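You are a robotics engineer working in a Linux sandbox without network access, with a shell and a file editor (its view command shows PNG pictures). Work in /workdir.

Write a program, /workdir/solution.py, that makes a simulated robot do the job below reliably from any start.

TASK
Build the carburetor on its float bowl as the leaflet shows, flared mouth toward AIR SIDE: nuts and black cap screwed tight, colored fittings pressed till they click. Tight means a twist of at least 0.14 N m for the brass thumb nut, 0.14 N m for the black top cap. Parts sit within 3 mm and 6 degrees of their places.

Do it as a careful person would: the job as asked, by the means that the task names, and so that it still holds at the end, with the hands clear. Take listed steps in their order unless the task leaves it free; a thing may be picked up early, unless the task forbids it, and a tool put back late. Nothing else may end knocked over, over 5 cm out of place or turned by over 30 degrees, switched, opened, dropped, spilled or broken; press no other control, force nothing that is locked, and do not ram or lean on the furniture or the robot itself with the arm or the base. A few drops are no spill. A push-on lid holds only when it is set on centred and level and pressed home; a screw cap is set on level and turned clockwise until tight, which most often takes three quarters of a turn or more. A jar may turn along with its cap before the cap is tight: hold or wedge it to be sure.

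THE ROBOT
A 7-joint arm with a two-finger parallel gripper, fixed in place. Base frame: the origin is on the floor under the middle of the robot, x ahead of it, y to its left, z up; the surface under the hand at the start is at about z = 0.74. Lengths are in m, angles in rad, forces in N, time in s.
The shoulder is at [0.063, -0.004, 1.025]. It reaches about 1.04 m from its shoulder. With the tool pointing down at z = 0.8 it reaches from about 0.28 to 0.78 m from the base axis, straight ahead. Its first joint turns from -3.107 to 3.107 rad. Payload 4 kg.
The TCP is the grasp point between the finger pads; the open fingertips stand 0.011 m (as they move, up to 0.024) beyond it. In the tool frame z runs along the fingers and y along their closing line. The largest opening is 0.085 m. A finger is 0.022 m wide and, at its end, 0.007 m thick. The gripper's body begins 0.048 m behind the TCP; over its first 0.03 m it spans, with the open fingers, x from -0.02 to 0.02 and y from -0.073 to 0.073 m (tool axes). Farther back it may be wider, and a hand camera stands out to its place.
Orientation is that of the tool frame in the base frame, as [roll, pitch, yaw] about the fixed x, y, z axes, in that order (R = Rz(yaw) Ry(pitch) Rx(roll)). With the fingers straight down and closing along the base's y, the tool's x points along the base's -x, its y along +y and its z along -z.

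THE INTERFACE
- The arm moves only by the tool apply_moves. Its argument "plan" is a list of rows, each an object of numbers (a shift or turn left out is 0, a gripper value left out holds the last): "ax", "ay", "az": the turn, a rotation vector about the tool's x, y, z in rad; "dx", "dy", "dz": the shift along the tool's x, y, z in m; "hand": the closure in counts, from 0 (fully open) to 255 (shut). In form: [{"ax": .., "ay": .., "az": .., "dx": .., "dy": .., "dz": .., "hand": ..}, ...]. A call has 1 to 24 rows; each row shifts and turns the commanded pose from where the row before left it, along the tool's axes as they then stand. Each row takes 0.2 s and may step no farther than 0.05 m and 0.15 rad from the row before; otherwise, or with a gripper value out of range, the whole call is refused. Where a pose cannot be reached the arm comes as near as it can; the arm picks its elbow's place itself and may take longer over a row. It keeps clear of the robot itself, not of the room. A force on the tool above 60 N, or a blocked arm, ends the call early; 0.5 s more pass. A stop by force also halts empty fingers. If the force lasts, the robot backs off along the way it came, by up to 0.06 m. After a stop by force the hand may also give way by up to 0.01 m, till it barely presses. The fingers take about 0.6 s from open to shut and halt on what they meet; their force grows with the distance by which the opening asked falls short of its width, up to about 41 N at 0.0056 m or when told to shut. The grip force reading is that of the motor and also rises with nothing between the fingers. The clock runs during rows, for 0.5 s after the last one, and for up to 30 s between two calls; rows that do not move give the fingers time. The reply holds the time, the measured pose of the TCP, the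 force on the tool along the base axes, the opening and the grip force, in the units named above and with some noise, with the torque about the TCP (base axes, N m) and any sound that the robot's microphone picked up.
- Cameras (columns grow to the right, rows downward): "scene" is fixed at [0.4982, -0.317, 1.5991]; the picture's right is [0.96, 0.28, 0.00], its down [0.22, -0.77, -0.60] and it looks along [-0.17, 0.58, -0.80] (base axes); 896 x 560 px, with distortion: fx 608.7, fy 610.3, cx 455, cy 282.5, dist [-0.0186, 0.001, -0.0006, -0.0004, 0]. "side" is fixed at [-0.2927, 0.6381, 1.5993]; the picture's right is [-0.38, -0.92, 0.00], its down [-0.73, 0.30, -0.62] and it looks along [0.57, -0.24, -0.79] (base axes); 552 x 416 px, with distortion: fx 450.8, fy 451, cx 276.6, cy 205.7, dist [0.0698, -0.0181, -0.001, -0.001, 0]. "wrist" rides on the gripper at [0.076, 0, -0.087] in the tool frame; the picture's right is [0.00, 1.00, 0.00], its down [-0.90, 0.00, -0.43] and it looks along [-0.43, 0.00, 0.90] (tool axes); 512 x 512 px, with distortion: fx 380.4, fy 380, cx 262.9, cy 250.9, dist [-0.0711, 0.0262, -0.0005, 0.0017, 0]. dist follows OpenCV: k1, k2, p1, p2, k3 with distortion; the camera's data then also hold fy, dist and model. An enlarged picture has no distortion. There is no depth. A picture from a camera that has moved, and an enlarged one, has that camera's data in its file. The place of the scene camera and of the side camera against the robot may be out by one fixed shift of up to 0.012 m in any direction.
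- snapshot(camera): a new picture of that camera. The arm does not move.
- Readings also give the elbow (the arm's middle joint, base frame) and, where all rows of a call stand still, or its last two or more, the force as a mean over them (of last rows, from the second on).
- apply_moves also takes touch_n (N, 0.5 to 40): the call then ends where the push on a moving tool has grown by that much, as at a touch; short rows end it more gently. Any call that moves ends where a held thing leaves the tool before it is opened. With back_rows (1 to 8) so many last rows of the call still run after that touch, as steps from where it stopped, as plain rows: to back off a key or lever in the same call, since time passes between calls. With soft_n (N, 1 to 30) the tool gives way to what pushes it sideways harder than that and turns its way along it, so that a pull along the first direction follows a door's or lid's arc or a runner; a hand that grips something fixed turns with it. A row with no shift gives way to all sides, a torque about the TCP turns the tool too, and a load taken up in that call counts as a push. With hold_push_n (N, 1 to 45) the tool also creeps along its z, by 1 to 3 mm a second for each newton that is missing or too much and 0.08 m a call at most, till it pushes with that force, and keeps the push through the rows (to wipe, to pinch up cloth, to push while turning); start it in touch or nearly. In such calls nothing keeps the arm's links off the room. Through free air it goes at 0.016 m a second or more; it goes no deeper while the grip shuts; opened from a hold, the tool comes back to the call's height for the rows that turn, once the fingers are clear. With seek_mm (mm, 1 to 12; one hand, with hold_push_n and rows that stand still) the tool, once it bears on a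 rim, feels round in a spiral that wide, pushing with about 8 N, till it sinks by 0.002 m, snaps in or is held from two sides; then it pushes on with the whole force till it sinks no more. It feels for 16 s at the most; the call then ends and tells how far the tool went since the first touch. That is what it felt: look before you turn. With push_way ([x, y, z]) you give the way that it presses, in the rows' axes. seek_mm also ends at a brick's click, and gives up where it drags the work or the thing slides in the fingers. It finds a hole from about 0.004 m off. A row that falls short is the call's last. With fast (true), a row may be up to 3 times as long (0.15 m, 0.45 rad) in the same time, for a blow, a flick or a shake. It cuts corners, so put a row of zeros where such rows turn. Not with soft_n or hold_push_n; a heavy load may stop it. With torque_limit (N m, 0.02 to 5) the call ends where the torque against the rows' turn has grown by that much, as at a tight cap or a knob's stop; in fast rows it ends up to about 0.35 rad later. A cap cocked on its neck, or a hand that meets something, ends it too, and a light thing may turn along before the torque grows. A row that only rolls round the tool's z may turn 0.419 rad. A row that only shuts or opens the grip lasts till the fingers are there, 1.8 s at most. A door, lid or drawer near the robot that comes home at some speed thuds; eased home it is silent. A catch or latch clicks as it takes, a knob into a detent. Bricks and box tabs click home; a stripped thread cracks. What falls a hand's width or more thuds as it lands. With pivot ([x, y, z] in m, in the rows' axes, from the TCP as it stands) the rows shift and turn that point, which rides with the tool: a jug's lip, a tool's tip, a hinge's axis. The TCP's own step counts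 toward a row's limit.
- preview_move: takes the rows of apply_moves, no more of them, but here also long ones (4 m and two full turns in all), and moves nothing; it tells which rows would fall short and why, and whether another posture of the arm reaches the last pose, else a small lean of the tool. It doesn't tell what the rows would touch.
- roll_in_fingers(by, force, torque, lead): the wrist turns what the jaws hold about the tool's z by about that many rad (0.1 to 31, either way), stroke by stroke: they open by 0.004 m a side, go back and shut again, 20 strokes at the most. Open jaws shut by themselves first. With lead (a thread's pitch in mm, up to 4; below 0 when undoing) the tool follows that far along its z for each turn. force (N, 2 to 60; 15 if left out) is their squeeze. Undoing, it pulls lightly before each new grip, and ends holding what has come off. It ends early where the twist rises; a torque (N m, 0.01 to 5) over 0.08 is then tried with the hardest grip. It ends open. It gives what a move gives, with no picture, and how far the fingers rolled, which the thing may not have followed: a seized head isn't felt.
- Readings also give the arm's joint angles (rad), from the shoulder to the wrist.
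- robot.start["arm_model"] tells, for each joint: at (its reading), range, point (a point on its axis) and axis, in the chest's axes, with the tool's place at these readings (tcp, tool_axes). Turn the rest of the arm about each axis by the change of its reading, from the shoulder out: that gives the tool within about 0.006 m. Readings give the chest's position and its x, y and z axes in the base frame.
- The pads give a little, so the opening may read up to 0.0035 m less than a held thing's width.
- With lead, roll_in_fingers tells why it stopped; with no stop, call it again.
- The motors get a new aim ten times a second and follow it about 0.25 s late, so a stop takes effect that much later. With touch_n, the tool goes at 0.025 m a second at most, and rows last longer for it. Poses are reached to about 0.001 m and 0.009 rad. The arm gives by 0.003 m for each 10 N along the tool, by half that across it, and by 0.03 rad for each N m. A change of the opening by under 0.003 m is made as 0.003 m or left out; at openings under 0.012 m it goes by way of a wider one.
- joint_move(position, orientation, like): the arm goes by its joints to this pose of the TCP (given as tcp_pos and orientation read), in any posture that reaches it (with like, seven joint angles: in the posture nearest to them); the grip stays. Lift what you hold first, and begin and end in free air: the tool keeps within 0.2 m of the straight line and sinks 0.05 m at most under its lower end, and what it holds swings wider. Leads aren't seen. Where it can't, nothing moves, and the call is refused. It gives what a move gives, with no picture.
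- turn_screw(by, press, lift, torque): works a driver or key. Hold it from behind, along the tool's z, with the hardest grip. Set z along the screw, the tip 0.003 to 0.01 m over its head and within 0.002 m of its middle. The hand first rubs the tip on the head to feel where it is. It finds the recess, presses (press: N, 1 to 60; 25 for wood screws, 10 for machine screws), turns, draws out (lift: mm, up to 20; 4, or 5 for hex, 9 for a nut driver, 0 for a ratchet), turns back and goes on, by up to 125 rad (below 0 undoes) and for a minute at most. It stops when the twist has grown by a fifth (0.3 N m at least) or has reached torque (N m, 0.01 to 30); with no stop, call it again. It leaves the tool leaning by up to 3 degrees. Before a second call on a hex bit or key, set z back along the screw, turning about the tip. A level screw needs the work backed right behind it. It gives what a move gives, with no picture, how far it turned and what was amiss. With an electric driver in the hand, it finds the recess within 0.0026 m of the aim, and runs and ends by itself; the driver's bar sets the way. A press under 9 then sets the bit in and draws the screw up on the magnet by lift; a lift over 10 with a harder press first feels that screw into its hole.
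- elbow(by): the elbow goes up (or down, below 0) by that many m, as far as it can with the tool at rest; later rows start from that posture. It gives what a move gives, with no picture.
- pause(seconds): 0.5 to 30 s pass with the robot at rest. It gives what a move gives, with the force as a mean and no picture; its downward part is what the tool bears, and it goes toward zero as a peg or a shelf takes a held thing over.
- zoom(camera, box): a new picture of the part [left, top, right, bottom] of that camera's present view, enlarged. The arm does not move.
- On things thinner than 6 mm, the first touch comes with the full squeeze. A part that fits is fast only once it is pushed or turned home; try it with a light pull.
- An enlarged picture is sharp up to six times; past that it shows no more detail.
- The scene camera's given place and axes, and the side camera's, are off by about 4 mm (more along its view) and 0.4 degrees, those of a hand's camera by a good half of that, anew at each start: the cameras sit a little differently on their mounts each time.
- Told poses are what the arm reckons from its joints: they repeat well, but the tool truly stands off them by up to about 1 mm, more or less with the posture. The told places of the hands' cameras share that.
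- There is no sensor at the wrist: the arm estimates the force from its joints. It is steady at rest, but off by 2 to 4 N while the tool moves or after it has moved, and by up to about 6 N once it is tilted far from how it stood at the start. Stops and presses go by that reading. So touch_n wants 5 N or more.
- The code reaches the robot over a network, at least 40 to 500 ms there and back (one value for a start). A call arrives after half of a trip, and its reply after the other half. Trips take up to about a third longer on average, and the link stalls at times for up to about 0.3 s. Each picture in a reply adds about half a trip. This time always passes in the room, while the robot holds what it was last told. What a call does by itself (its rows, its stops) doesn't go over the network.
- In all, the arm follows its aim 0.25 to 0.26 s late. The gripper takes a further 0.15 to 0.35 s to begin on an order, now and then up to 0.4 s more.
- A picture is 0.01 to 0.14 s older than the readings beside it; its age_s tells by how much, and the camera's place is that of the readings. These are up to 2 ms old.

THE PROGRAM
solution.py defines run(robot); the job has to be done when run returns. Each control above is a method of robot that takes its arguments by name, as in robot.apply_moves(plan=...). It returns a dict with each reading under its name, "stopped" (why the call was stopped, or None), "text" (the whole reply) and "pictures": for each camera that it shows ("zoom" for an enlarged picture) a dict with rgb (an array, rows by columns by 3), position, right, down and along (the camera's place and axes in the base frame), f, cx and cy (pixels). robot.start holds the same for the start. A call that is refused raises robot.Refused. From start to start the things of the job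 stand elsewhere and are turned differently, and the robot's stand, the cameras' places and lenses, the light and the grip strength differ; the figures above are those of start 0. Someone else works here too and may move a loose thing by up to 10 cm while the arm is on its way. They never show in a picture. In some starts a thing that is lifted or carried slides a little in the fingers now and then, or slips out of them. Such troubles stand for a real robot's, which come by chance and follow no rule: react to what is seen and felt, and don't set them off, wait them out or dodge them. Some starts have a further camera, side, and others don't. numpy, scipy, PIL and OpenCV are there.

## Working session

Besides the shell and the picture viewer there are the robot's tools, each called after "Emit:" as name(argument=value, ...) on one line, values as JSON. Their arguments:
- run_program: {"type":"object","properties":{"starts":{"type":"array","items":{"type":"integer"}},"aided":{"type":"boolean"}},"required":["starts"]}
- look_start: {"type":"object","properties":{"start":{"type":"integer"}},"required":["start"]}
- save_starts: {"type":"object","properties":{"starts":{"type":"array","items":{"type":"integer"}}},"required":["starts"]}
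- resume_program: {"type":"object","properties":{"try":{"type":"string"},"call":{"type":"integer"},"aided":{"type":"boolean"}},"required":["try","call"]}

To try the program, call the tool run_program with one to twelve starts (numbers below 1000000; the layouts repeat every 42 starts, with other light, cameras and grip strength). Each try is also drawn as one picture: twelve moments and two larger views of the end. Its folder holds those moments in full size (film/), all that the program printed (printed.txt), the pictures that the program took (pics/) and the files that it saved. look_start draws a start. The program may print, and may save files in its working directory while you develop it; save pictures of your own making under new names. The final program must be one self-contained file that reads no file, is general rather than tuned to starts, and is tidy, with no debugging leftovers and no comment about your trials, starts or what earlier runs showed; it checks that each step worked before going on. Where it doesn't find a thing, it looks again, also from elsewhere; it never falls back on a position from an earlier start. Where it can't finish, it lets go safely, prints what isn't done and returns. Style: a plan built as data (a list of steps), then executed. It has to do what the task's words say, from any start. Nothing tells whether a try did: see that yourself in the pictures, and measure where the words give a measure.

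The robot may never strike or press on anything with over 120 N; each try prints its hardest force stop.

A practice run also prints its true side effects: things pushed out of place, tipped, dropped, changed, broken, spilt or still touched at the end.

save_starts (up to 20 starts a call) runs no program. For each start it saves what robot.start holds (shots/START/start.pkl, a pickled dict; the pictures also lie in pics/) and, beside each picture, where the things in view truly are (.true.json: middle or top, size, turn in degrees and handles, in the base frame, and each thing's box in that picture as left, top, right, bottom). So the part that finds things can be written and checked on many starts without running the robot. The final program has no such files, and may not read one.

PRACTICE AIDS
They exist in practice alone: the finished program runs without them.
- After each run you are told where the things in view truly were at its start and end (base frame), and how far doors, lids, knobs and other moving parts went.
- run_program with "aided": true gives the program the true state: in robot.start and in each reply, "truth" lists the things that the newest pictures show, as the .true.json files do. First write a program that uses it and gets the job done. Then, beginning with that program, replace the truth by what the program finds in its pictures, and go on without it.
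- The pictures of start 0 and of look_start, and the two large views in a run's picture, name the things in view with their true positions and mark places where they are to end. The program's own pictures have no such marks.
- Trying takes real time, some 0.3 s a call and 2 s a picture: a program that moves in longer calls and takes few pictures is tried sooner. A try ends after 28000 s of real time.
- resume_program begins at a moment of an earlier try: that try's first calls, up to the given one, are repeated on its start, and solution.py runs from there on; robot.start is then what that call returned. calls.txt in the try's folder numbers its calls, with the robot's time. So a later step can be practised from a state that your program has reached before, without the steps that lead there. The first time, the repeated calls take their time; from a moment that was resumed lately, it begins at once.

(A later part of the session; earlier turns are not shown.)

```bash
cd /workdir; wc -l dev/src/*.py; cat dev/src/10_geometry.py dev/src/20_shapes.py dev/src/25_kinds.py
```

```text
  256 dev/src/10_geometry.py
  123 dev/src/20_shapes.py
  111 dev/src/25_kinds.py
  140 dev/src/30_arm.py
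  192 dev/src/40_view.py
  204 dev/src/50_scene.py
  290 dev/src/60_planner.py
  225 dev/src/70_finder.py
  269 dev/src/80_builder.py
 1810 total
"""Builds the carburetor on its float bowl, step by step as the leaflet shows.

The parts are found by colour and outline in the hand camera's pictures and
measured by fitting their edges. Each is gripped, stood upright if need be,
measured again in the fingers, and then set in, pressed or screwed home.
Shapes are given in mm; everything else is in m, rad and N.
"""
from contextlib import suppress
from copy import copy
from dataclasses import dataclass
from functools import cache, cached_property
from itertools import chain, islice, product

import cv2
import numpy as np
from scipy import ndimage
from scipy.spatial import ConvexHull, cKDTree
from scipy.spatial.transform import Rotation

MM, DEG = 1e-3, np.pi / 180
X, Y, Z = np.eye(3)


class Trouble(Exception):
    """Something did not go as it should."""


# ---------------------------------------------------------------- geometry

def norm(v):
    return np.linalg.norm(v, axis=-1)


def unit(v):
    return np.asarray(v, float) / (norm(v)[..., None] + 1e-12)


def wrap(angle):
    return (angle + np.pi) % (2 * np.pi) - np.pi


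def between(u, v):
    return np.arccos(np.clip((unit(u) * unit(v)).sum(-1), -1, 1))


def spin(axis, angle):
    return Rotation.from_rotvec(np.asarray(angle, float)[..., None] * axis).as_matrix()


def pose(R=np.eye(3), p=(0, 0, 0)):
    T = np.eye(4)
    T[:3, :3], T[:3, 3] = R, p
    return T


def shift(p):
    return pose(p=p)


def turned(axis, angle):
    return pose(spin(axis, angle))


def inv(T):
    return pose(T[:3, :3].T, -T[:3, :3].T @ T[:3, 3])


def put(T, points):
    return np.asarray(points) @ T[:3, :3].T + T[:3, 3]


def about(point, axis, angle):
    """The turn about an axis through a point."""
    return shift(point) @ turned(axis, angle) @ shift(-point)


def twist(x):
    """The pose of a shift x[:3] and a rotation vector x[3:]."""
    return pose(Rotation.from_rotvec(x[3:]).as_matrix(), x[:3])


def untwist(T):
    return np.r_[T[:3, 3], Rotation.from_matrix(T[:3, :3]).as_rotvec()]


def level(heading):
    return np.array([np.cos(heading), np.sin(heading), 0])


def heading_of(v):
    return np.arctan2(v[1], v[0])


def circle(axis, count):
    """Unit vectors all round an axis."""
    a = unit(np.cross(axis, X if abs(axis[0]) < 0.8 else Y))
    angles = (np.arange(count)[:, None] + 0.5) * 2 * np.pi / count
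    return a * np.cos(angles) + np.cross(axis, a) * np.sin(angles)


def grid(*axes):
    return np.stack(np.meshgrid(*axes, indexing="ij"), -1).reshape(-1, len(axes))


class Shape:
    """A thing as coloured cones, blocks and thin plates, with its sharp edges.

    bore: the radius and the height of an opening down its axis, through which one can look in.
    """

    def __init__(self, bore=None):
        self.cones, self.blocks, self.plates, self.spots, self.ways, self.bore = [], [], [], [], [], bore

    def ring(self, centre, radius, axis=Z):
        out = circle(axis, 12 + 2 * round(radius))
        self.spots.append((centre + radius * out) * MM)
        self.ways.append(np.cross(axis, out))
        return self

    def line(self, *corners):
        for a, b in zip(np.array(corners, float), np.array(corners[1:], float)):
            count = 2 + round(norm(b - a) / 5)
            self.spots.append((a + (b - a) * (np.arange(count)[:, None] + 1) / (count + 1)) * MM)
            self.ways.append(np.tile(unit(b - a), (count, 1)))
        return self

    def frame(self, x, y, z):
        return self.line((x, y, z), (-x, y, z), (-x, -y, z), (x, -y, z), (x, y, z))

    def cone(self, colour, a, b, ra, rb, outlined=True):
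        self.cones.append((np.array(a) * MM, np.array(b) * MM, ra * MM, rb * MM, colour, outlined))
        return self

    def block(self, colour, a, b):
        self.blocks.append((np.minimum(a, b) * MM, np.maximum(a, b) * MM, colour))
        return self

    def plate(self, colour, *corners):
        self.plates.append((np.array(corners) * MM, colour))
        return self

    def lathe(self, colour, *profile, at=(0, 0), outlined=True):
        """A turned piece from (radius, height) pairs, bottom first."""
        for (ra, za), (rb, zb) in zip(profile, profile[1:]):
            if zb > za:
                self.cone(colour, (*at, za), (*at, zb), ra, rb, outlined and zb - za > 2.5)
        return self

    def rings(self, *profile, at=(0, 0)):
        for radius, z in profile:
            self.ring((*at, z), radius)
        return self

    def edges(self, eye):
        """Points and directions of the edges and outlines as seen from eye."""
        spots, ways = list(self.spots), list(self.ways)
        for a, b, ra, rb, _, outlined in self.cones:
            length, axis = norm(b - a), unit(b - a)
            height = (eye - a) @ axis
            out = eye - a - height * axis
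            cos = (ra + (rb - ra) * height / length) / (norm(out) + 1e-9)
            if not outlined or abs(cos) > 0.9:
                continue
            count = 3 + round(length / (2.5 * MM))
            along = (np.arange(count)[:, None] + 1) / (count + 1)
            for side in (-1, 1):
                w = cos * unit(out) + side * np.sqrt(1 - cos ** 2) * np.cross(axis, unit(out))
                p, q = a + ra * w, b + rb * w
                spots.append(p + (q - p) * along)
                ways.append(np.tile(unit(q - p), (count, 1)))
        spots, ways = np.vstack(spots), np.vstack(ways)
        shown = ~self.hides(spots, eye)
        return spots[shown], ways[shown]

    def hides(self, points, eye, skin=0.15 * MM):
        """Which of the points this shape hides from eye."""
        ray, hit = eye - points, np.zeros(len(points), bool)
        with np.errstate(all="ignore"):
            for low, high, _ in self.blocks:
                t0, t1 = (low + skin - points) / ray, (high - skin - points) / ray
                hit |= np.maximum(np.minimum(t0, t1).max(1), 0) < np.minimum(np.maximum(t0, t1).min(1), 1)
            for corners, _ in self.plates:
                sides = np.roll(corners, -1, 0) - corners
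                normal = np.cross(*sides[:2])
                t = (corners[0] - points) @ normal / (ray @ normal)
                inside = np.cross(sides, (points + t[:, None] * ray)[:, None] - corners) @ normal > 0
                hit |= (t > 0.002) & (t < 1) & inside.all(1)
            for a, b, ra, rb, _, _ in self.cones:
                length, axis = norm(b - a), unit(b - a)
                height, rise = (points - a) @ axis, ray @ axis
                out, away = points - a - height[:, None] * axis, ray - rise[:, None] * axis
                t0, t1 = -height / rise, (length - height) / rise
                first, last = np.maximum(np.minimum(t0, t1), 0), np.minimum(np.maximum(t0, t1), 1)
                nearest = np.clip(-(out * away).sum(1) / (away * away).sum(1), first, last)
                for t in (first, last, nearest):
                    radius = ra + (rb - ra) * (height + t * rise) / length
                    hit |= (last - first > 1e-4) & (norm(out + t[:, None] * away) < radius - skin)
            if self.bore:
                radius, top = np.array(self.bore) * MM
                rim = points + ray * (top - points[:, 2:]) / ray[:, 2:]
                hit = np.where(norm(points[:, :2]) < radius, (points[:, 2] < top - skin) & (norm(rim[:, :2]) > radius + skin), hit)
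        return hit

    @cached_property
    def solids(self):
        """The corners and the colour of each convex piece."""
        pieces = [(grid(*zip(low, high)), colour) for low, high, colour in self.blocks] + self.plates
        for a, b, ra, rb, colour, _ in self.cones:
            out = circle(unit(b - a), 16)
            pieces.append((np.vstack([a + ra * out, b + rb * out]), colour))
        return pieces

    @cached_property
    def corners(self):
        return np.vstack([corners for corners, _ in self.solids])

    @cached_property
    def colours(self):
        return list(dict.fromkeys(colour for _, colour in self.solids))

    @cached_property
    def pieces(self):
        """For each piece that shows: its rows in corners, and the number of its colour."""
        ends = np.cumsum([len(corners) for corners, _ in self.solids])
        return [(slice(end - len(corners), end), 1 + self.colours.index(colour))
                for end, (corners, colour) in zip(ends, self.solids) if colour != "air"]

    @cached_property
    def middle(self):
        return (self.corners.min(0) + self.corners.max(0)) / 2

    @cached_property
    def top(self):
        return self.corners[:, 2].max()

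    @cached_property
    def reach(self):
        return norm(self.corners - self.middle).max()

    @cached_property
    def skin(self):
        """Points all over the surface."""
        gap, points = 4 * MM, []
        for low, high, _ in self.blocks:
            inside = grid(*(np.linspace(a, b, 2 + int((b - a) / gap)) for a, b in zip(low, high)))
            points.append(inside[((inside == low) | (inside == high)).any(1)])
        for corners, _ in self.plates:
            a, b, c, d = corners[[0, 1, 2, -1]]
            u, v = grid(*(np.linspace(0, 1, 2 + int(norm(side) / (1.5 * gap))) for side in (b - a, d - a))).T[..., None]
            points.append((a + u * (b - a)) * (1 - v) + (d + u * (c - d)) * v)
        for a, b, ra, rb, _, _ in self.cones:
            out = circle(unit(b - a), 8 + int(7 * max(ra, rb) / gap))
            points += [a + (b - a) * t + (ra + (rb - ra) * t) * out
                       for t in np.linspace(0, 1, 2 + int(norm(b - a) / gap))]
            points += [end + r * t * out for end, r in ((a, ra), (b, rb)) for t in np.arange(0, 1, gap / r)]
        return np.vstack(points)


# ---------------------------------------------------------------- the parts

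STUDS, PINS = (-64, 64), (-16, 16)
INLET_BOSS, CHOKE_BOSS, VENT_BOSS = (28, -20, 44), (0, 36, 60), (0, -38, 60)
RACK_HOLES, RACK_TOP, CRADLE_TOP = (-90, -30, 30, 90), 30, 14


def bowl_shape():
    s = Shape().block("wood", (-80, -45, 0), (80, 45, 18)).frame(80, 45, 18)
    s.line((-30, -45.1, 3.4), (30, -45.1, 3.4)).line((-30, -45.1, 3.4), (-30, -45.1, 18)).line((30, -45.1, 3.4), (30, -45.1, 18))
    for k, stud, pin in zip((-1, 1), STUDS, PINS):
        s.block("steel", (-34, k * 25.6, 18), (34, k * 27.4, 51.5)).block("steel", (k * 32.6, -27, 18), (k * 34.6, 27, 51.5))
        s.block("steel", (k * 34, -9.1, 45), (k * 72.5, 9.1, 51.2))
        s.line((k * 35, -9.1, 51.2), (k * 72.5, -9.1, 51.2), (k * 72.5, 9.1, 51.2), (k * 35, 9.1, 51.2))
        s.line((-30, k * 27.4, 51.5), (30, k * 27.4, 51.5)).line((-30, k * 25.6, 51.5), (30, k * 25.6, 51.5))
        s.line((k * 32.6, -23, 51.5), (k * 32.6, 23, 51.5))
        s.lathe("steel", (2.95, 52), (2.95, 72.5), (2, 74), at=(stud, 0)).ring((stud, 0, 74), 2)
        s.lathe("steel", (1.5, 24), (1.5, 50), at=(pin, 0))
        for side in (-1, 1):
            s.line(*[np.array((k * 68, side * 34, 24)) + 5.6 * level((30 + 60 * n) * DEG) for n in range(7)])
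    return s.block("steel", (-33, -26, 18), (33, 26, 23))


def rack_shape():
    s = Shape().block("teak", (-115, -15, 0), (115, 15, RACK_TOP)).frame(114.6, 14.6, RACK_TOP)
    for x in RACK_HOLES:
        s.ring((x, 0, RACK_TOP), 4.2)
    return s


def cradle_shape():
    s = Shape().block("teak", (-30, -40, 0), (30, 40, 4))
    for k in (-1, 1):
        s.block("teak", (k * 22, -40, 0), (k * 28, 40, CRADLE_TOP))
        s.line(*[(k * x, y, CRADLE_TOP) for x, y in ((22, 40), (28, 40), (28, -40), (22, -40), (22, 40))])
    return s


def stand_shape():
    s = Shape().plate("steel", (-210, -87, 2), (210, -87, 2), (210, 87, 2), (-210, 87, 2))
    for y in (-87, -83):
        s.plate("steel", (-210, y, 2), (210, y, 2), (210, y + 143, 270), (-210, y + 143, 270))
    for x in (-127, 127):
        s.plate("steel", (x, -82, 2), (x, 75, 2), (x, 14, 182))
    s.line((-210, -87, 2), (210, -87, 2)).line((-210, -80, 2), (-210, 87, 2), (210, 87, 2), (210, -80, 2))
    return s.line((-210, -87, 2), (-210, 56, 270), (210, 56, 270), (210, -87, 2))


def float_shape():
    s = Shape().block("black", (-11.8, -20.7, 0.3), (11.8, 20.7, 23.8)).frame(11.8, 20.7, 23.7).frame(11.8, 20.7, 0.3)
    for x, y in product((-11.8, 11.8), (-20.7, 20.7)):
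        s.line((x, y, 0.3), (x, y, 23.7))
    return s.rings((4.2, 0), (4.2, 24))


def gasket_shape():
    s = Shape()
    for k, stud in zip((-1, 1), STUDS):
        s.block("mint", (-35, k * 22, 0), (35, k * 28, 3)).block("mint", (k * 29, -28, 0), (k * 35, 28, 3))
        s.block("mint", (k * 34, -10, 0), (k * 75, 10, 3))
        for z in (0, 3):
            s.line(*[(k * x, k * y, z) for x, y in ((35, 28), (35, 10), (75, 10), (75, -10), (35, -10), (35, -28), (-35, -28))])
            s.ring((stud, 0, z), 3.7)
    return s.frame(29, 22, 0).frame(29, 22, 3)


def body_shape():
    s = Shape((17.86, 78)).block("steel", (-34.5, -27.4, 0), (34.5, 27.4, 4.8)).block("steel", (-74.5, -9.4, 0), (74.5, 9.4, 3.9))
    for k, stud in zip((-1, 1), STUDS):
        s.line(*[(k * x, k * y, 4.8) for x, y in ((34.5, 10), (34.5, 27.4), (-34.5, 27.4), (-34.5, 10))])
        s.line(*[(k * x, y, 3.9) for x, y in ((35, 9.4), (74.5, 9.4), (74.5, -9.4), (35, -9.4))]).ring((stud, 0, 3.9), 3.66)
    s.lathe("steel", (20.5, 4), (20.5, 68), (18.85, 68), (18.85, 78)).rings((20.5, 68), (18.85, 78), (17.86, 78))
    for (x, y, z), radius, foot in ((INLET_BOSS, 6.75, 5), (CHOKE_BOSS, 7.65, 46), (VENT_BOSS, 7.65, 47)):
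        s.lathe("steel", (radius, foot), (radius, z), at=(x, y)).rings((radius, z), (4.6, z), at=(x, y))
    s.cone("steel", (0, -50, 28), (0, -26, 28), 22, 18.5).cone("steel", (0, -26, 28), (0, 46, 28), 18.5, 18.5)
    return s.ring((0, -50, 28), 22, Y).ring((0, 46, 28), 18.5, Y)


def nut_shape():
    s = Shape().lathe("brass", (7.9, 0), (7.9, 9), (11, 9), (11, 30))
    return s.rings((7.8, 0.2), (11, 8.9), (10.9, 30))


def inlet_shape():
    s = Shape().lathe("steel", (2.6, 0), (3.6, 1), (3.6, 9), (7, 9), (7, 23), (3, 23), (3, 30), (4, 30), (2.8, 36))
    return s.rings((2.6, 0), (7, 9), (7, 22.5), (4, 30), (2.8, 36))


def choke_shape():
    s = Shape().lathe("brass", (2.6, 0), (3.6, 1), (3.6, 9), (6.8, 9), (6.8, 13)).lathe("blue", (8, 13), (8, 24.5), (6.7, 26))
    return s.rings((2.6, 0), (6.8, 9), (8, 13), (6.7, 26))


def vent_shape():
    s = Shape().lathe("brass", (2.6, 0), (3.6, 1), (3.6, 9), (7, 9), (7, 21), (8.5, 21), (8.5, 25))
    return s.rings((2.6, 0), (7, 9), (8.5, 21), (8.4, 24.8))


def slide_shape():
    s = Shape((12.9, 58)).lathe("mirror", (15.9, 0), (15.9, 57)).lathe("dusk", (15.9, 57), (15.9, 58))
    return s.rings((15.9, 0), (15.9, 58), (12.9, 58), (12.9, 52.5), (3.5, 52.5))


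def needle_shape():
    return Shape().lathe("brass", (1.35, 0), (1.35, 54.5), (5, 54.5), (5, 66)).rings((4.9, 54.7), (4.8, 65.7))


def spring_shape():
    s = Shape()
    for x, y, _ in 9 * circle(Z, 24):
        s.lathe("wire", (1.1, 0), (1.1, 23), at=(x, y), outlined=False)
    return s.lathe("air", (10.1, 0), (10.1, 22)).rings((10.1, 1), (10.1, 22.7), (8.5, 23))


def cap_shape():
    s = Shape().lathe("black", (23.8, 0), (23.8, 25)).lathe("brass", (4, 25), (4, 35), (3, 36))
    return s.rings((23.7, 0.7), (23.6, 25), (3, 36))


def boot_shape():
    return Shape().lathe("red", (8, 0), (8, 16), (4.1, 26.5), (3.4, 27)).rings((8, 0), (4.1, 26.5))


@dataclass
class Grip:
    """Where the fingers can take a part (mm): its width, the stretch of its axis that has this width,
    how much of that the pads had best cover, and the closing line (None: any)."""
    width: float
    zone: tuple
    bite: float
    across: np.ndarray = None


@dataclass(eq=False)
class Kind:
    """A sort of thing. sides: how often it looks the same in a turn about its axis (0: round)."""
    name: str
    shape: Shape
    colour: str
    sides: int = 0
    tilts: tuple = ((0, 0),)
    grips: tuple = ()
    peg: float = 0
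    reversible: bool = False
    squeeze: float = 8

    @cached_property
    def rests(self):
        """Its poses at rest on a level top, with its middle over the origin."""
        rests = []
        for about_x, about_y in self.tilts:
            T = turned(Y, about_y * DEG) @ turned(X, about_x * DEG)
            rests.append(shift(-np.r_[put(T, self.shape.middle)[:2], put(T, self.shape.corners)[:, 2].min()]) @ T)
        return rests


@dataclass(eq=False)
class Thing:
    kind: Kind
    pose: np.ndarray
    score: float = 0
    loose: bool = True

    @property
    def middle(self):
        return put(self.pose, self.kind.shape.middle)

    @property
    def corners(self):
        return put(self.pose, self.kind.shape.corners)


UPRIGHT, LYING, UPENDED = (0, 0), (0, 90), (0, 180)
BOWL = Kind("float bowl", bowl_shape(), "wood", 2)
RACK = Kind("rack", rack_shape(), "teak", 2)
CRADLE = Kind("cradle", cradle_shape(), "teak", 2)
STAND = Kind("leaflet stand", stand_shape(), "steel", 1)
FLOAT = Kind("float", float_shape(), "black", 2, (UPRIGHT, LYING, (90, 0)),
             (Grip(24, (0, 24), 8, X), Grip(42, (0, 24), 8, Y)), reversible=True)
GASKET = Kind("gasket", gasket_shape(), "mint", 2, (UPRIGHT,), (Grip(56, (0, 3), 1.5, Y),), reversible=True, squeeze=2)
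BODY = Kind("carburetor body", body_shape(), "steel", 1, (UPRIGHT,), (Grip(41, (46, 68), 15, X),))
NUT = Kind("thumb nut", nut_shape(), "brass", 0, (UPRIGHT, LYING, UPENDED), (Grip(22, (9, 30), 12),))
INLET = Kind("white fuel inlet", inlet_shape(), "steel", 0, (LYING,), (Grip(14, (9, 23), 8),), 9)
CHOKE = Kind("blue choke plunger", choke_shape(), "blue", 0, ((0, 92), UPENDED), (Grip(16, (13, 25), 9),), 9)
VENT = Kind("yellow vent cap", vent_shape(), "brass", 0, ((0, 84), UPENDED), (Grip(17, (14, 25), 8),), 9)
SLIDE = Kind("throttle slide", slide_shape(), "dusk", 0, (UPRIGHT, LYING), (Grip(32, (0, 58), 10),))
NEEDLE = Kind("jet needle", needle_shape(), "brass", 0, ((0, 86),), (Grip(10, (54.5, 66), 7),), 25)
SPRING = Kind("slide spring", spring_shape(), "wire", 0, (UPRIGHT, LYING), (Grip(20, (0, 23), 8),), reversible=True)
CAP = Kind("black top cap", cap_shape(), "black", 0, (UPRIGHT, LYING), (Grip(48, (0, 25), 11),), squeeze=2.5)
BOOT = Kind("red cable boot", boot_shape(), "red", 0, (UPRIGHT, LYING), (Grip(16, (0, 16), 10),))


@dataclass
class Step:
    """One step of the leaflet. Lengths are in mm.

    seat: the part's place on the thing that it goes onto. entry: how far over its seat it first meets that thing.
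    stop: how far over its seat it comes to rest until it is pressed or screwed. drop: how far over its seat
    it may be let go. lean: how far the hand may lean (degrees). pitch: of its thread.
    """
    name: str
    way: str
    kind: Kind
    onto: Kind
    seat: tuple
    entry: float
    stop: float = 0
    drop: float = 0
    lean: float = 30
    pitch: float = 0


def in_boss(boss):
    return *boss[:2], boss[2] - 9


PLAN = [
    Step("first float on its pin", "set", FLOAT, BOWL, (PINS[0], 0, 24), entry=28, drop=20),
    Step("second float on its pin", "set", FLOAT, BOWL, (PINS[1], 0, 24), entry=28, drop=20),
    Step("gasket over the studs", "set", GASKET, BOWL, (0, 0, 52), entry=22, drop=5),
    Step("body over the studs", "set", BODY, BOWL, (0, 0, 55), entry=19),
    Step("first thumb nut", "screw", NUT, BOWL, (STUDS[0], 0, 59), entry=15, stop=6, lean=0, pitch=1),
    Step("second thumb nut", "screw", NUT, BOWL, (STUDS[1], 0, 59), entry=15, stop=6, lean=0, pitch=1),
    Step("white inlet in the side boss", "press", INLET, BODY, in_boss(INLET_BOSS), entry=9, stop=1, drop=4, lean=45),
    Step("blue choke in the rear boss", "press", CHOKE, BODY, in_boss(CHOKE_BOSS), entry=9, stop=1, drop=4, lean=45),
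    Step("yellow vent in the front boss", "press", VENT, BODY, in_boss(VENT_BOSS), entry=9, stop=1, drop=4, lean=45),
    Step("slide in the tower", "set", SLIDE, BODY, (0, 0, 12), entry=66, drop=30),
    Step("needle in the slide", "set", NEEDLE, BODY, (0, 0, 10), entry=60, drop=30),
    Step("spring in the slide", "set", SPRING, BODY, (0, 0, 64.5), entry=14, drop=8),
    Step("black cap on the tower", "screw", CAP, BODY, (0, 0, 68.7), entry=10, stop=6, lean=0, pitch=2),
    Step("red boot on the cap", "press", BOOT, CAP, (0, 0, 25.5), entry=11, stop=2, drop=4, lean=60),
]
```

```bash
cd /workdir; cat dev/src/30_arm.py dev/src/40_view.py
```

```text
# ----------------------------------------------------------------- the arm

WIDEST = 85 * MM


def fingertip(opening):
    """How far the fingertips stand beyond the TCP."""
    return np.interp(opening / MM, (0, 22, 45, 65, 85), (24, 24.2, 22, 17.7, 11)) * MM


@cache
def hand_shape(opening):
    """Blocks round the fingers, the gripper, its camera and the wrist."""
    half, tip = opening / 2 / MM, fingertip(opening) / MM
    hand = Shape()
    for side in (-1, 1):
        for wide, inner, outer, back, front in ((11, half, half + 7.5, tip - 38, tip),
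                                                (8, half, half + 13, tip - 40, tip - 7),
                                                (14, half, half + 28, tip - 54, tip - 39),
                                                (20, 0, max(63, half + 32), -104, tip - 66),
                                                (20, half, half + 32, tip - 66, tip - 54)):
            hand.block(None, (-wide, side * inner, back), (wide, side * outer, front))
    hand.block(None, (-53, -17, -125), (98, 17, -84))
    hand.block(None, (0, -48, -165), (77, 48, -138))
    for x, y in ((47, 24), (24, 47), (40, 40)):
        hand.block(None, (-x, -y, -360), (x, y, -100))
    return hand


@cache
def releasing_shape(width):
    """The room that the hand needs to hold a part of this width and to let it go."""
    hand = Shape()
    hand.blocks = hand_shape(width).blocks[:10] + hand_shape(width + 7 * MM).blocks
    return hand


def pointing(heading, lean=0.0):
    """The tool pointing down with its camera toward heading and its fingers leaning that way."""
    return spin(Z, heading) @ spin(Y, np.pi - lean) @ spin(Z, np.pi)


def straight(start, goal, step=0.045, turn=0.14):
    """Poses on the straight way from start to goal, without the start."""
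    move = untwist(inv(start) @ goal)
    count = 1 + int(max(norm(move[:3]) / step, norm(move[3:]) / turn))
    return [start @ twist(move * (k + 1) / count) for k in range(count)]


class Arm:
    """The robot, with the pose that it was last told (aim) and the pose that it reads (tool)."""

    def __init__(self, robot):
        self.robot = robot
        model = robot.start["arm_model"]
        chest = pose(np.array(robot.start["chest axes"]).T, robot.start["chest position"])
        joints, tcp = put(chest, model["point"]), put(chest, model["tcp"])
        self.shoulder = np.r_[joints[0, :2], joints[1, 2]]
        self.links = norm(np.diff([self.shoulder, joints[3], joints[5], tcp], axis=0))
        self.limits = np.array(model["range"])
        self.sounds = []
        self.read(robot.start)
        self.aim, self.opening = self.tool, WIDEST

    def read(self, reply):
        self.sounds += filter(None, [reply.get("heard")])
        self.tool = pose(Rotation.from_euler("xyz", reply["orientation"]).as_matrix(), reply["tcp_pos"])
        self.joints, self.width = np.array(reply["joint angles"]), reply["gripper_width"]
        self.force, self.torque = np.array(reply["ft_force"]), np.array(reply["torque"])
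        return reply["stopped"]

    def outward(self, point):
        return heading_of(point - self.shoulder)

    def forward(self, q):
        upper = spin(Z, q[0]) @ spin(Y, q[1])
        fore = upper @ spin(Z, -q[2]) @ spin(Y, q[3])
        tool = fore @ spin(Z, -q[4]) @ spin(Y, q[5]) @ spin(Z, np.pi - q[6])
        return pose(tool, self.shoulder + self.links @ [upper[:, 2], fore[:, 2], tool[:, 2]])

    def solve(self, poses):
        """Joint angles with the elbow up for each pose, and how awkward they are (inf: out of reach)."""
        poses = np.reshape(poses, (-1, 4, 4))
        upper, fore, hand = self.links
        wrist = poses[:, :3, 3] - hand * poses[:, :3, 2] - self.shoulder
        span, out = norm(wrist), unit(wrist)
        q1 = np.arctan2(out[:, 1], out[:, 0])
        q2 = np.arccos(out[:, 2]) - np.arccos(np.clip((upper ** 2 + span ** 2 - fore ** 2) / (2 * upper * span), -1, 1))
        q4 = np.arccos(np.clip((span ** 2 - upper ** 2 - fore ** 2) / (2 * upper * fore), -1, 1))
        rest = (spin(Z, q1) @ spin(Y, q2 + q4)).transpose(0, 2, 1) @ poses[:, :3, :3]
        q5 = -np.arctan2(rest[:, 1, 2], rest[:, 0, 2])
        q6 = np.arccos(np.clip(rest[:, 2, 2], -1, 1))
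        q7 = wrap(np.pi - np.arctan2(rest[:, 2, 1], -rest[:, 2, 0]))
        q = np.stack([q1, q2, 0 * q1, q4, q5, q6, q7], 1)
        room = np.minimum(q - self.limits[:, 0], self.limits[:, 1] - q)
        cost = 2 * (np.maximum(0.7 - room, 0) ** 2).sum(1) + 0.1 * q5 ** 2 + 0.02 * q7 ** 2
        cost[(room.min(1) < 0.1) | (q4 < 0.25) | (q6 < 0.25) | (abs(q5) > 1.7) | (norm(wrist[:, :2]) < 0.17)] = np.inf
        return q, cost

    def reaches(self, poses):
        return np.isfinite(self.solve(poses)[1])

    def follow(self, path, **options):
        """Go through the poses; tells why the arm stopped, if it did."""
        for first in range(0, len(path), 24):
            part = path[first:first + 24]
            rows = [dict(zip(("dx", "dy", "dz", "ax", "ay", "az"), map(float, untwist(inv(a) @ b))))
                    for a, b in zip([self.aim] + part, part)]
            stopped = self.read(self.robot.apply_moves(plan=rows, **options))
            self.aim = part[-1]
            if stopped:
                self.aim = self.tool
                return stopped
        return None

    def slide(self, goal, step=0.02, **options):
        return self.follow(straight(self.aim, goal, step), **options)

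    def roll_back(self, goal):
        """Go to a pose near by that lies back round the tool's own axis."""
        angle = (heading_of((inv(goal) @ self.aim)[:3, 0]) + 0.1) % (2 * np.pi) - 0.1
        return self.follow([goal @ turned(Z, turn) for turn in np.linspace(angle, 0, 2 + int(angle / 0.4))])

    def go(self, goal):
        """Go by the joints; tells why the arm stopped, if it did."""
        start, end = self.solve([self.aim, goal])[0]
        try:
            angles = Rotation.from_matrix(goal[:3, :3]).as_euler("xyz")
            stopped = self.read(self.robot.joint_move(position=goal[:3, 3].tolist(), orientation=angles.tolist(), like=end.tolist()))
        except self.robot.Refused:
            way = [self.aim] + [self.forward(q) for q in np.linspace(start, end, 3 + int(12 * abs(end - start).max()))[1:-1]] + [goal]
            return self.follow([T for a, b in zip(way, way[1:]) for T in straight(a, b)])
        self.aim = self.tool if stopped else goal
        return stopped

    def jaws(self, opening):
        self.opening = float(np.clip(opening, 0, WIDEST))
        self.read(self.robot.apply_moves(plan=[{"hand": round(255 * (1 - self.opening / WIDEST))}]))


# ----------------------------------------------------------------- pictures

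class View:
    """A picture without distortion, with its camera's pose and what the hand hides in it."""

    def __init__(self, picture):
        self.rgb, self.focal, self.centre = picture["rgb"], picture["f"], np.array([picture["cx"], picture["cy"]])
        if picture.get("dist") is not None:
            lens = np.array([[self.focal, 0, picture["cx"]], [0, picture["fy"], picture["cy"]], [0, 0, 1]])
            plain = lens.copy()
            plain[1, 1] = self.focal
            self.rgb = cv2.undistort(self.rgb, lens, np.array(picture["dist"], float), None, plain)
        axes = Rotation.from_matrix(np.array([picture["right"], picture["down"], picture["along"]]).T)
        self.told = self.pose = pose(axes.as_matrix(), picture["position"])
        self.size = np.array(self.rgb.shape[1::-1])
        self.blind, self.tone = np.zeros(self.rgb.shape[:2], np.uint8), np.zeros(3)
        if picture.get("dist") is not None:
            self.blind[~self.rgb.any(2) & ~np.pad(np.ones(self.size[::-1] - 40, bool), 20)] = 1

    @cached_property
    def smooth(self):
        return cv2.GaussianBlur(self.rgb.astype(np.float32), (0, 0), 0.7)

    @cached_property
    def tint(self):
        """Redness, blueness and lightness of each pixel."""
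        red, green, blue = np.log(self.smooth + 10).transpose(2, 0, 1)
        return np.dstack([red - green, blue - green, green])

    @cached_property
    def colours(self):
        """Which pixels can be of which colour, judged against the table's tone."""
        red, blue, light = (self.tint - self.tone).transpose(2, 0, 1)
        mint = (red - 0.3 * light < -0.3) & (blue < 0.1)
        table = (red < 0.1) & (blue < 0.2) & ~mint
        return {"table": table, "mint": mint, "blue": blue > 0.3, "red": (red > 0.95) & (blue > -0.75),
                "teak": (red < 1.05) & (red + 0.15 * np.minimum(blue, 0) > 0.46),
                "brass": (red > 0.15) & (red + 0.1 * blue < 0.48) & (blue + 0.3 * (0.5 - light) < -0.05) & (light > -1.1),
                "wood": (red > 0.24) & (red < 0.5) & (blue < 0.08) & (light > -1.1),
                "steel": (red > 0.08) & (red < 0.36) & (blue > -0.15) & (blue < 0.3) & (light > -1),
                "black": (red > 0.08) & (red < 0.55) & (blue + 0.5 * light > -1.7) & (blue < 0.3) & (light < -0.05)
                & ((blue > -0.1) | (light < -1)),
                "wire": (red > 0.06) & (red < 0.33) & (blue > -0.05) & (blue < 0.3),
                "dusk": red > 0.12, "no paper": table | (red > 0.6) & (light > -0.8)}

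    def patch(self, point, radius, count):
        """The part of the picture within radius of a point, count pixels across."""
        part, at = copy(self), self.pixels(point)
        for cached in ("smooth", "tint", "colours"):
            part.__dict__.pop(cached, None)
        scale = count / (2 * radius * self.focal / self.depth(point))
        warp = np.c_[scale * np.eye(2), count / 2 - scale * at]
        rgb = cv2.GaussianBlur(self.rgb, (0, 0), 0.35 / scale) if scale < 0.6 else self.rgb
        part.rgb = cv2.warpAffine(rgb, warp, (count, count), borderMode=cv2.BORDER_REPLICATE)
        part.blind = cv2.warpAffine(self.blind, warp, (count, count), flags=cv2.INTER_NEAREST, borderValue=1)
        part.focal, part.centre, part.size = scale * self.focal, warp @ (*self.centre, 1), np.array([count, count])
        return part

    def depth(self, points):
        return (points - self.pose[:3, 3]) @ self.pose[:3, 2]

    def pixels(self, points):
        seen = put(inv(self.pose), points)
        return self.focal * seen[..., :2] / np.maximum(seen[..., 2:], 0.005) + self.centre

    def ground(self, pixels, z):
        """Where the rays of these pixels meet the level z."""
        pixels = np.asarray(pixels, float)
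        rays = np.concatenate([(pixels - self.centre) / self.focal, np.ones_like(pixels[..., :1])], -1) @ self.pose[:3, :3].T
        return self.pose[:3, 3] + rays * (z - self.pose[2, 3]) / np.minimum(rays[..., 2:], -1e-3)

    def sample(self, layer, pixels, outside=0):
        spot = np.round(pixels).astype(int)
        inside = ((spot >= 2) & (spot < self.size - 2)).all(-1)
        spot = np.clip(spot, 0, self.size - 1)
        return np.where(inside, layer[spot[..., 1], spot[..., 0]], outside)

    def draw(self, shape, T):
        """The shape's picture, as the number of each pixel's colour in shape.colours (0: not there)."""
        layer = np.zeros(self.blind.shape, np.uint8)
        seen = put(inv(self.pose) @ T, shape.corners)
        at = np.round(8 * (self.focal * seen[:, :2] / np.maximum(seen[:, 2:], 0.005) + self.centre)).astype(np.int32)
        for piece, number in sorted(shape.pieces, key=lambda entry: -seen[entry[0], 2].min()):
            if seen[piece, 2].min() > 0.005:
                cv2.fillConvexPoly(layer, cv2.convexHull(at[piece]), number, shift=3)
        return layer

    def edges_near(self, spots, ways, reach):
        """For each model edge: its normal in the picture, the way to the best edge there, and that edge's weight."""
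        at = self.pixels(spots)
        along = unit(self.pixels(spots + 1e-4 * ways) - at)
        normal = along[:, ::-1] * (1, -1)
        reach = max(reach * self.focal / np.median(self.depth(spots)), 2.5)
        gap = max(0.5, reach / 16)
        count = int(reach / gap) + 3
        steps = np.arange(-count, count + 1) * gap
        profile = 0
        for side in (-1.5, 0, 1.5):
            where = ((at + side * along)[:, None] + steps[:, None] * normal[:, None]).astype(np.float32)
            profile = profile + cv2.remap(self.smooth, where, None, cv2.INTER_CUBIC, borderMode=cv2.BORDER_REPLICATE) / 3
        slope = norm(profile[:, 2:] - profile[:, :-2]) / (2 * gap)
        before, peak, after = slope[:, :-2], slope[:, 1:-1], slope[:, 2:]
        merit = ((peak >= before) & (peak > after)) * np.minimum(peak, 25) ** 0.7 * np.exp(-1.4 * (steps[2:-2] / reach) ** 2)
        best = np.arange(len(spots)), merit.argmax(1)
        between_steps = 0.5 * (before - after)[best] / ((before - 2 * peak + after)[best] - 1e-9)
        way = steps[2:-2][best[1]] + gap * np.clip(between_steps, -1, 1)
        return normal, way, (merit[best] > 0) * np.clip((peak[best] - 1.5) / 6, 0, 1)


def fit(shape, T, views, slack, axes=np.eye(3), screens=(), reaches=(3, 2, 1.5, 1, 0.7, 0.5, 0.5), mount=None):
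    """Move a shape till its edges lie on those in the views.

    slack tells how far it may be off along and about the axes (mm, degrees), and screens are
    (shape, pose) pairs that may hide it. A mount (the camera's error as a twist) is improved too.
    In a single view the apparent size is left free, as it tells too little about the distance.
    Returns the pose and the share of the edges that were met.
    """
    frame = pose(axes, put(T, shape.middle))
    local, move, met = inv(frame) @ T, np.zeros(6), []
    firm = 1 / np.r_[np.maximum(slack, 1e-3) * np.repeat((MM, DEG), 3), np.repeat((3 * MM, 0.3 * DEG), 3), 0.03] ** 2
    for reach in np.array(reaches) * MM:
        A, b, met = np.diag(firm), -firm * np.r_[move, np.zeros(6) if mount is None else mount, 0], []
        for view in views:
            eye = view.pose[:3, 3]
            spots, ways = shape.edges(put(inv(T), eye))
            spots, ways = put(T, spots), ways @ T[:3, :3].T
            shown = view.sample(view.blind, view.pixels(spots), 1) == 0
            for screen, where in screens:
                shown &= ~screen.hides(put(inv(where), spots), put(inv(where), eye))
            if shown.sum() < 8:
                continue
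            spots = spots[shown]
            normal, way, weight = view.edges_near(spots, ways[shown], reach)
            seen = put(inv(view.pose), spots)
            pixel = seen[:, 2] / view.focal
            miss, blur = way * pixel, max(0.3 * MM, 0.8 * np.median(pixel))
            pull = np.c_[normal, -(normal * seen[:, :2]).sum(1) / seen[:, 2]]
            push = pull @ view.pose[:3, :3].T @ axes
            arms = put(inv(frame), spots)
            J = np.c_[push, np.cross(arms, push), -pull, -np.cross(seen, pull), (arms * push).sum(1) * (len(views) == 1)]
            J[:, 6:12] *= mount is not None
            met += list(weight * (abs(miss) < 1.5 * blur))
            weight = weight / (1 + (miss / max(0.3 * reach, 0.6 * blur)) ** 2) * min(1, 40 / len(spots)) / blur ** 2
            A += J.T @ (J * weight[:, None])
            b += J.T @ (weight * miss)
        step = np.linalg.solve(A, b)
        move += step[:6]
        T = frame @ twist(move) @ local
        if mount is not None:
            mount += step[6:12]
            for view in views:
                view.pose = view.told @ twist(mount)
    return T, np.mean(met) if met else 0.0


class Camera:
    """The camera on the hand."""

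    def __init__(self, arm):
        self.arm, self.error, self.tone = arm, np.zeros(6), np.zeros(3)
        self.first = View(arm.robot.start["pictures"]["wrist"])
        self.told, self.count = inv(arm.tool) @ self.first.told, 1

    @property
    def mount(self):
        return self.told @ twist(self.error)

    def gaze(self, point, heading, lean, distance):
        """The tool's pose from which the camera looks at a point."""
        axes = pointing(heading, lean)
        return pose(axes, point - axes @ put(self.mount, distance * Z))

    def look(self, points=None, margin=8 * MM):
        """A picture of the whole view, or an enlarged one round the points."""
        if points is None:
            view = View(self.arm.robot.snapshot(camera="wrist")["pictures"]["wrist"])
        else:
            self.first.pose = self.arm.tool @ self.mount
            at, size = self.first.pixels(points), self.first.size
            side = np.ptp(at, axis=0).max() + 2 * margin * self.first.focal / self.first.depth(points).mean()
            side = int(np.clip(side, size.min() / 6, size.min()))
            left, top = (int(n) for n in np.clip((at.min(0) + at.max(0) - side) / 2, 0, size - side))
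            view = View(self.arm.robot.zoom(camera="wrist", box=[left, top, left + side, top + side])["pictures"]["zoom"])
        self.count += 1
        self.told = self.told @ twist(untwist(inv(self.arm.tool @ self.told) @ view.told) / self.count * (self.count < 20))
        view.pose = view.told @ twist(self.error)
        view.tool = self.arm.aim = self.arm.tool = view.told @ inv(self.told)
        view.blind |= view.draw(hand_shape(self.arm.width), view.tool) > 0
        view.tone = self.tone
        return view
```

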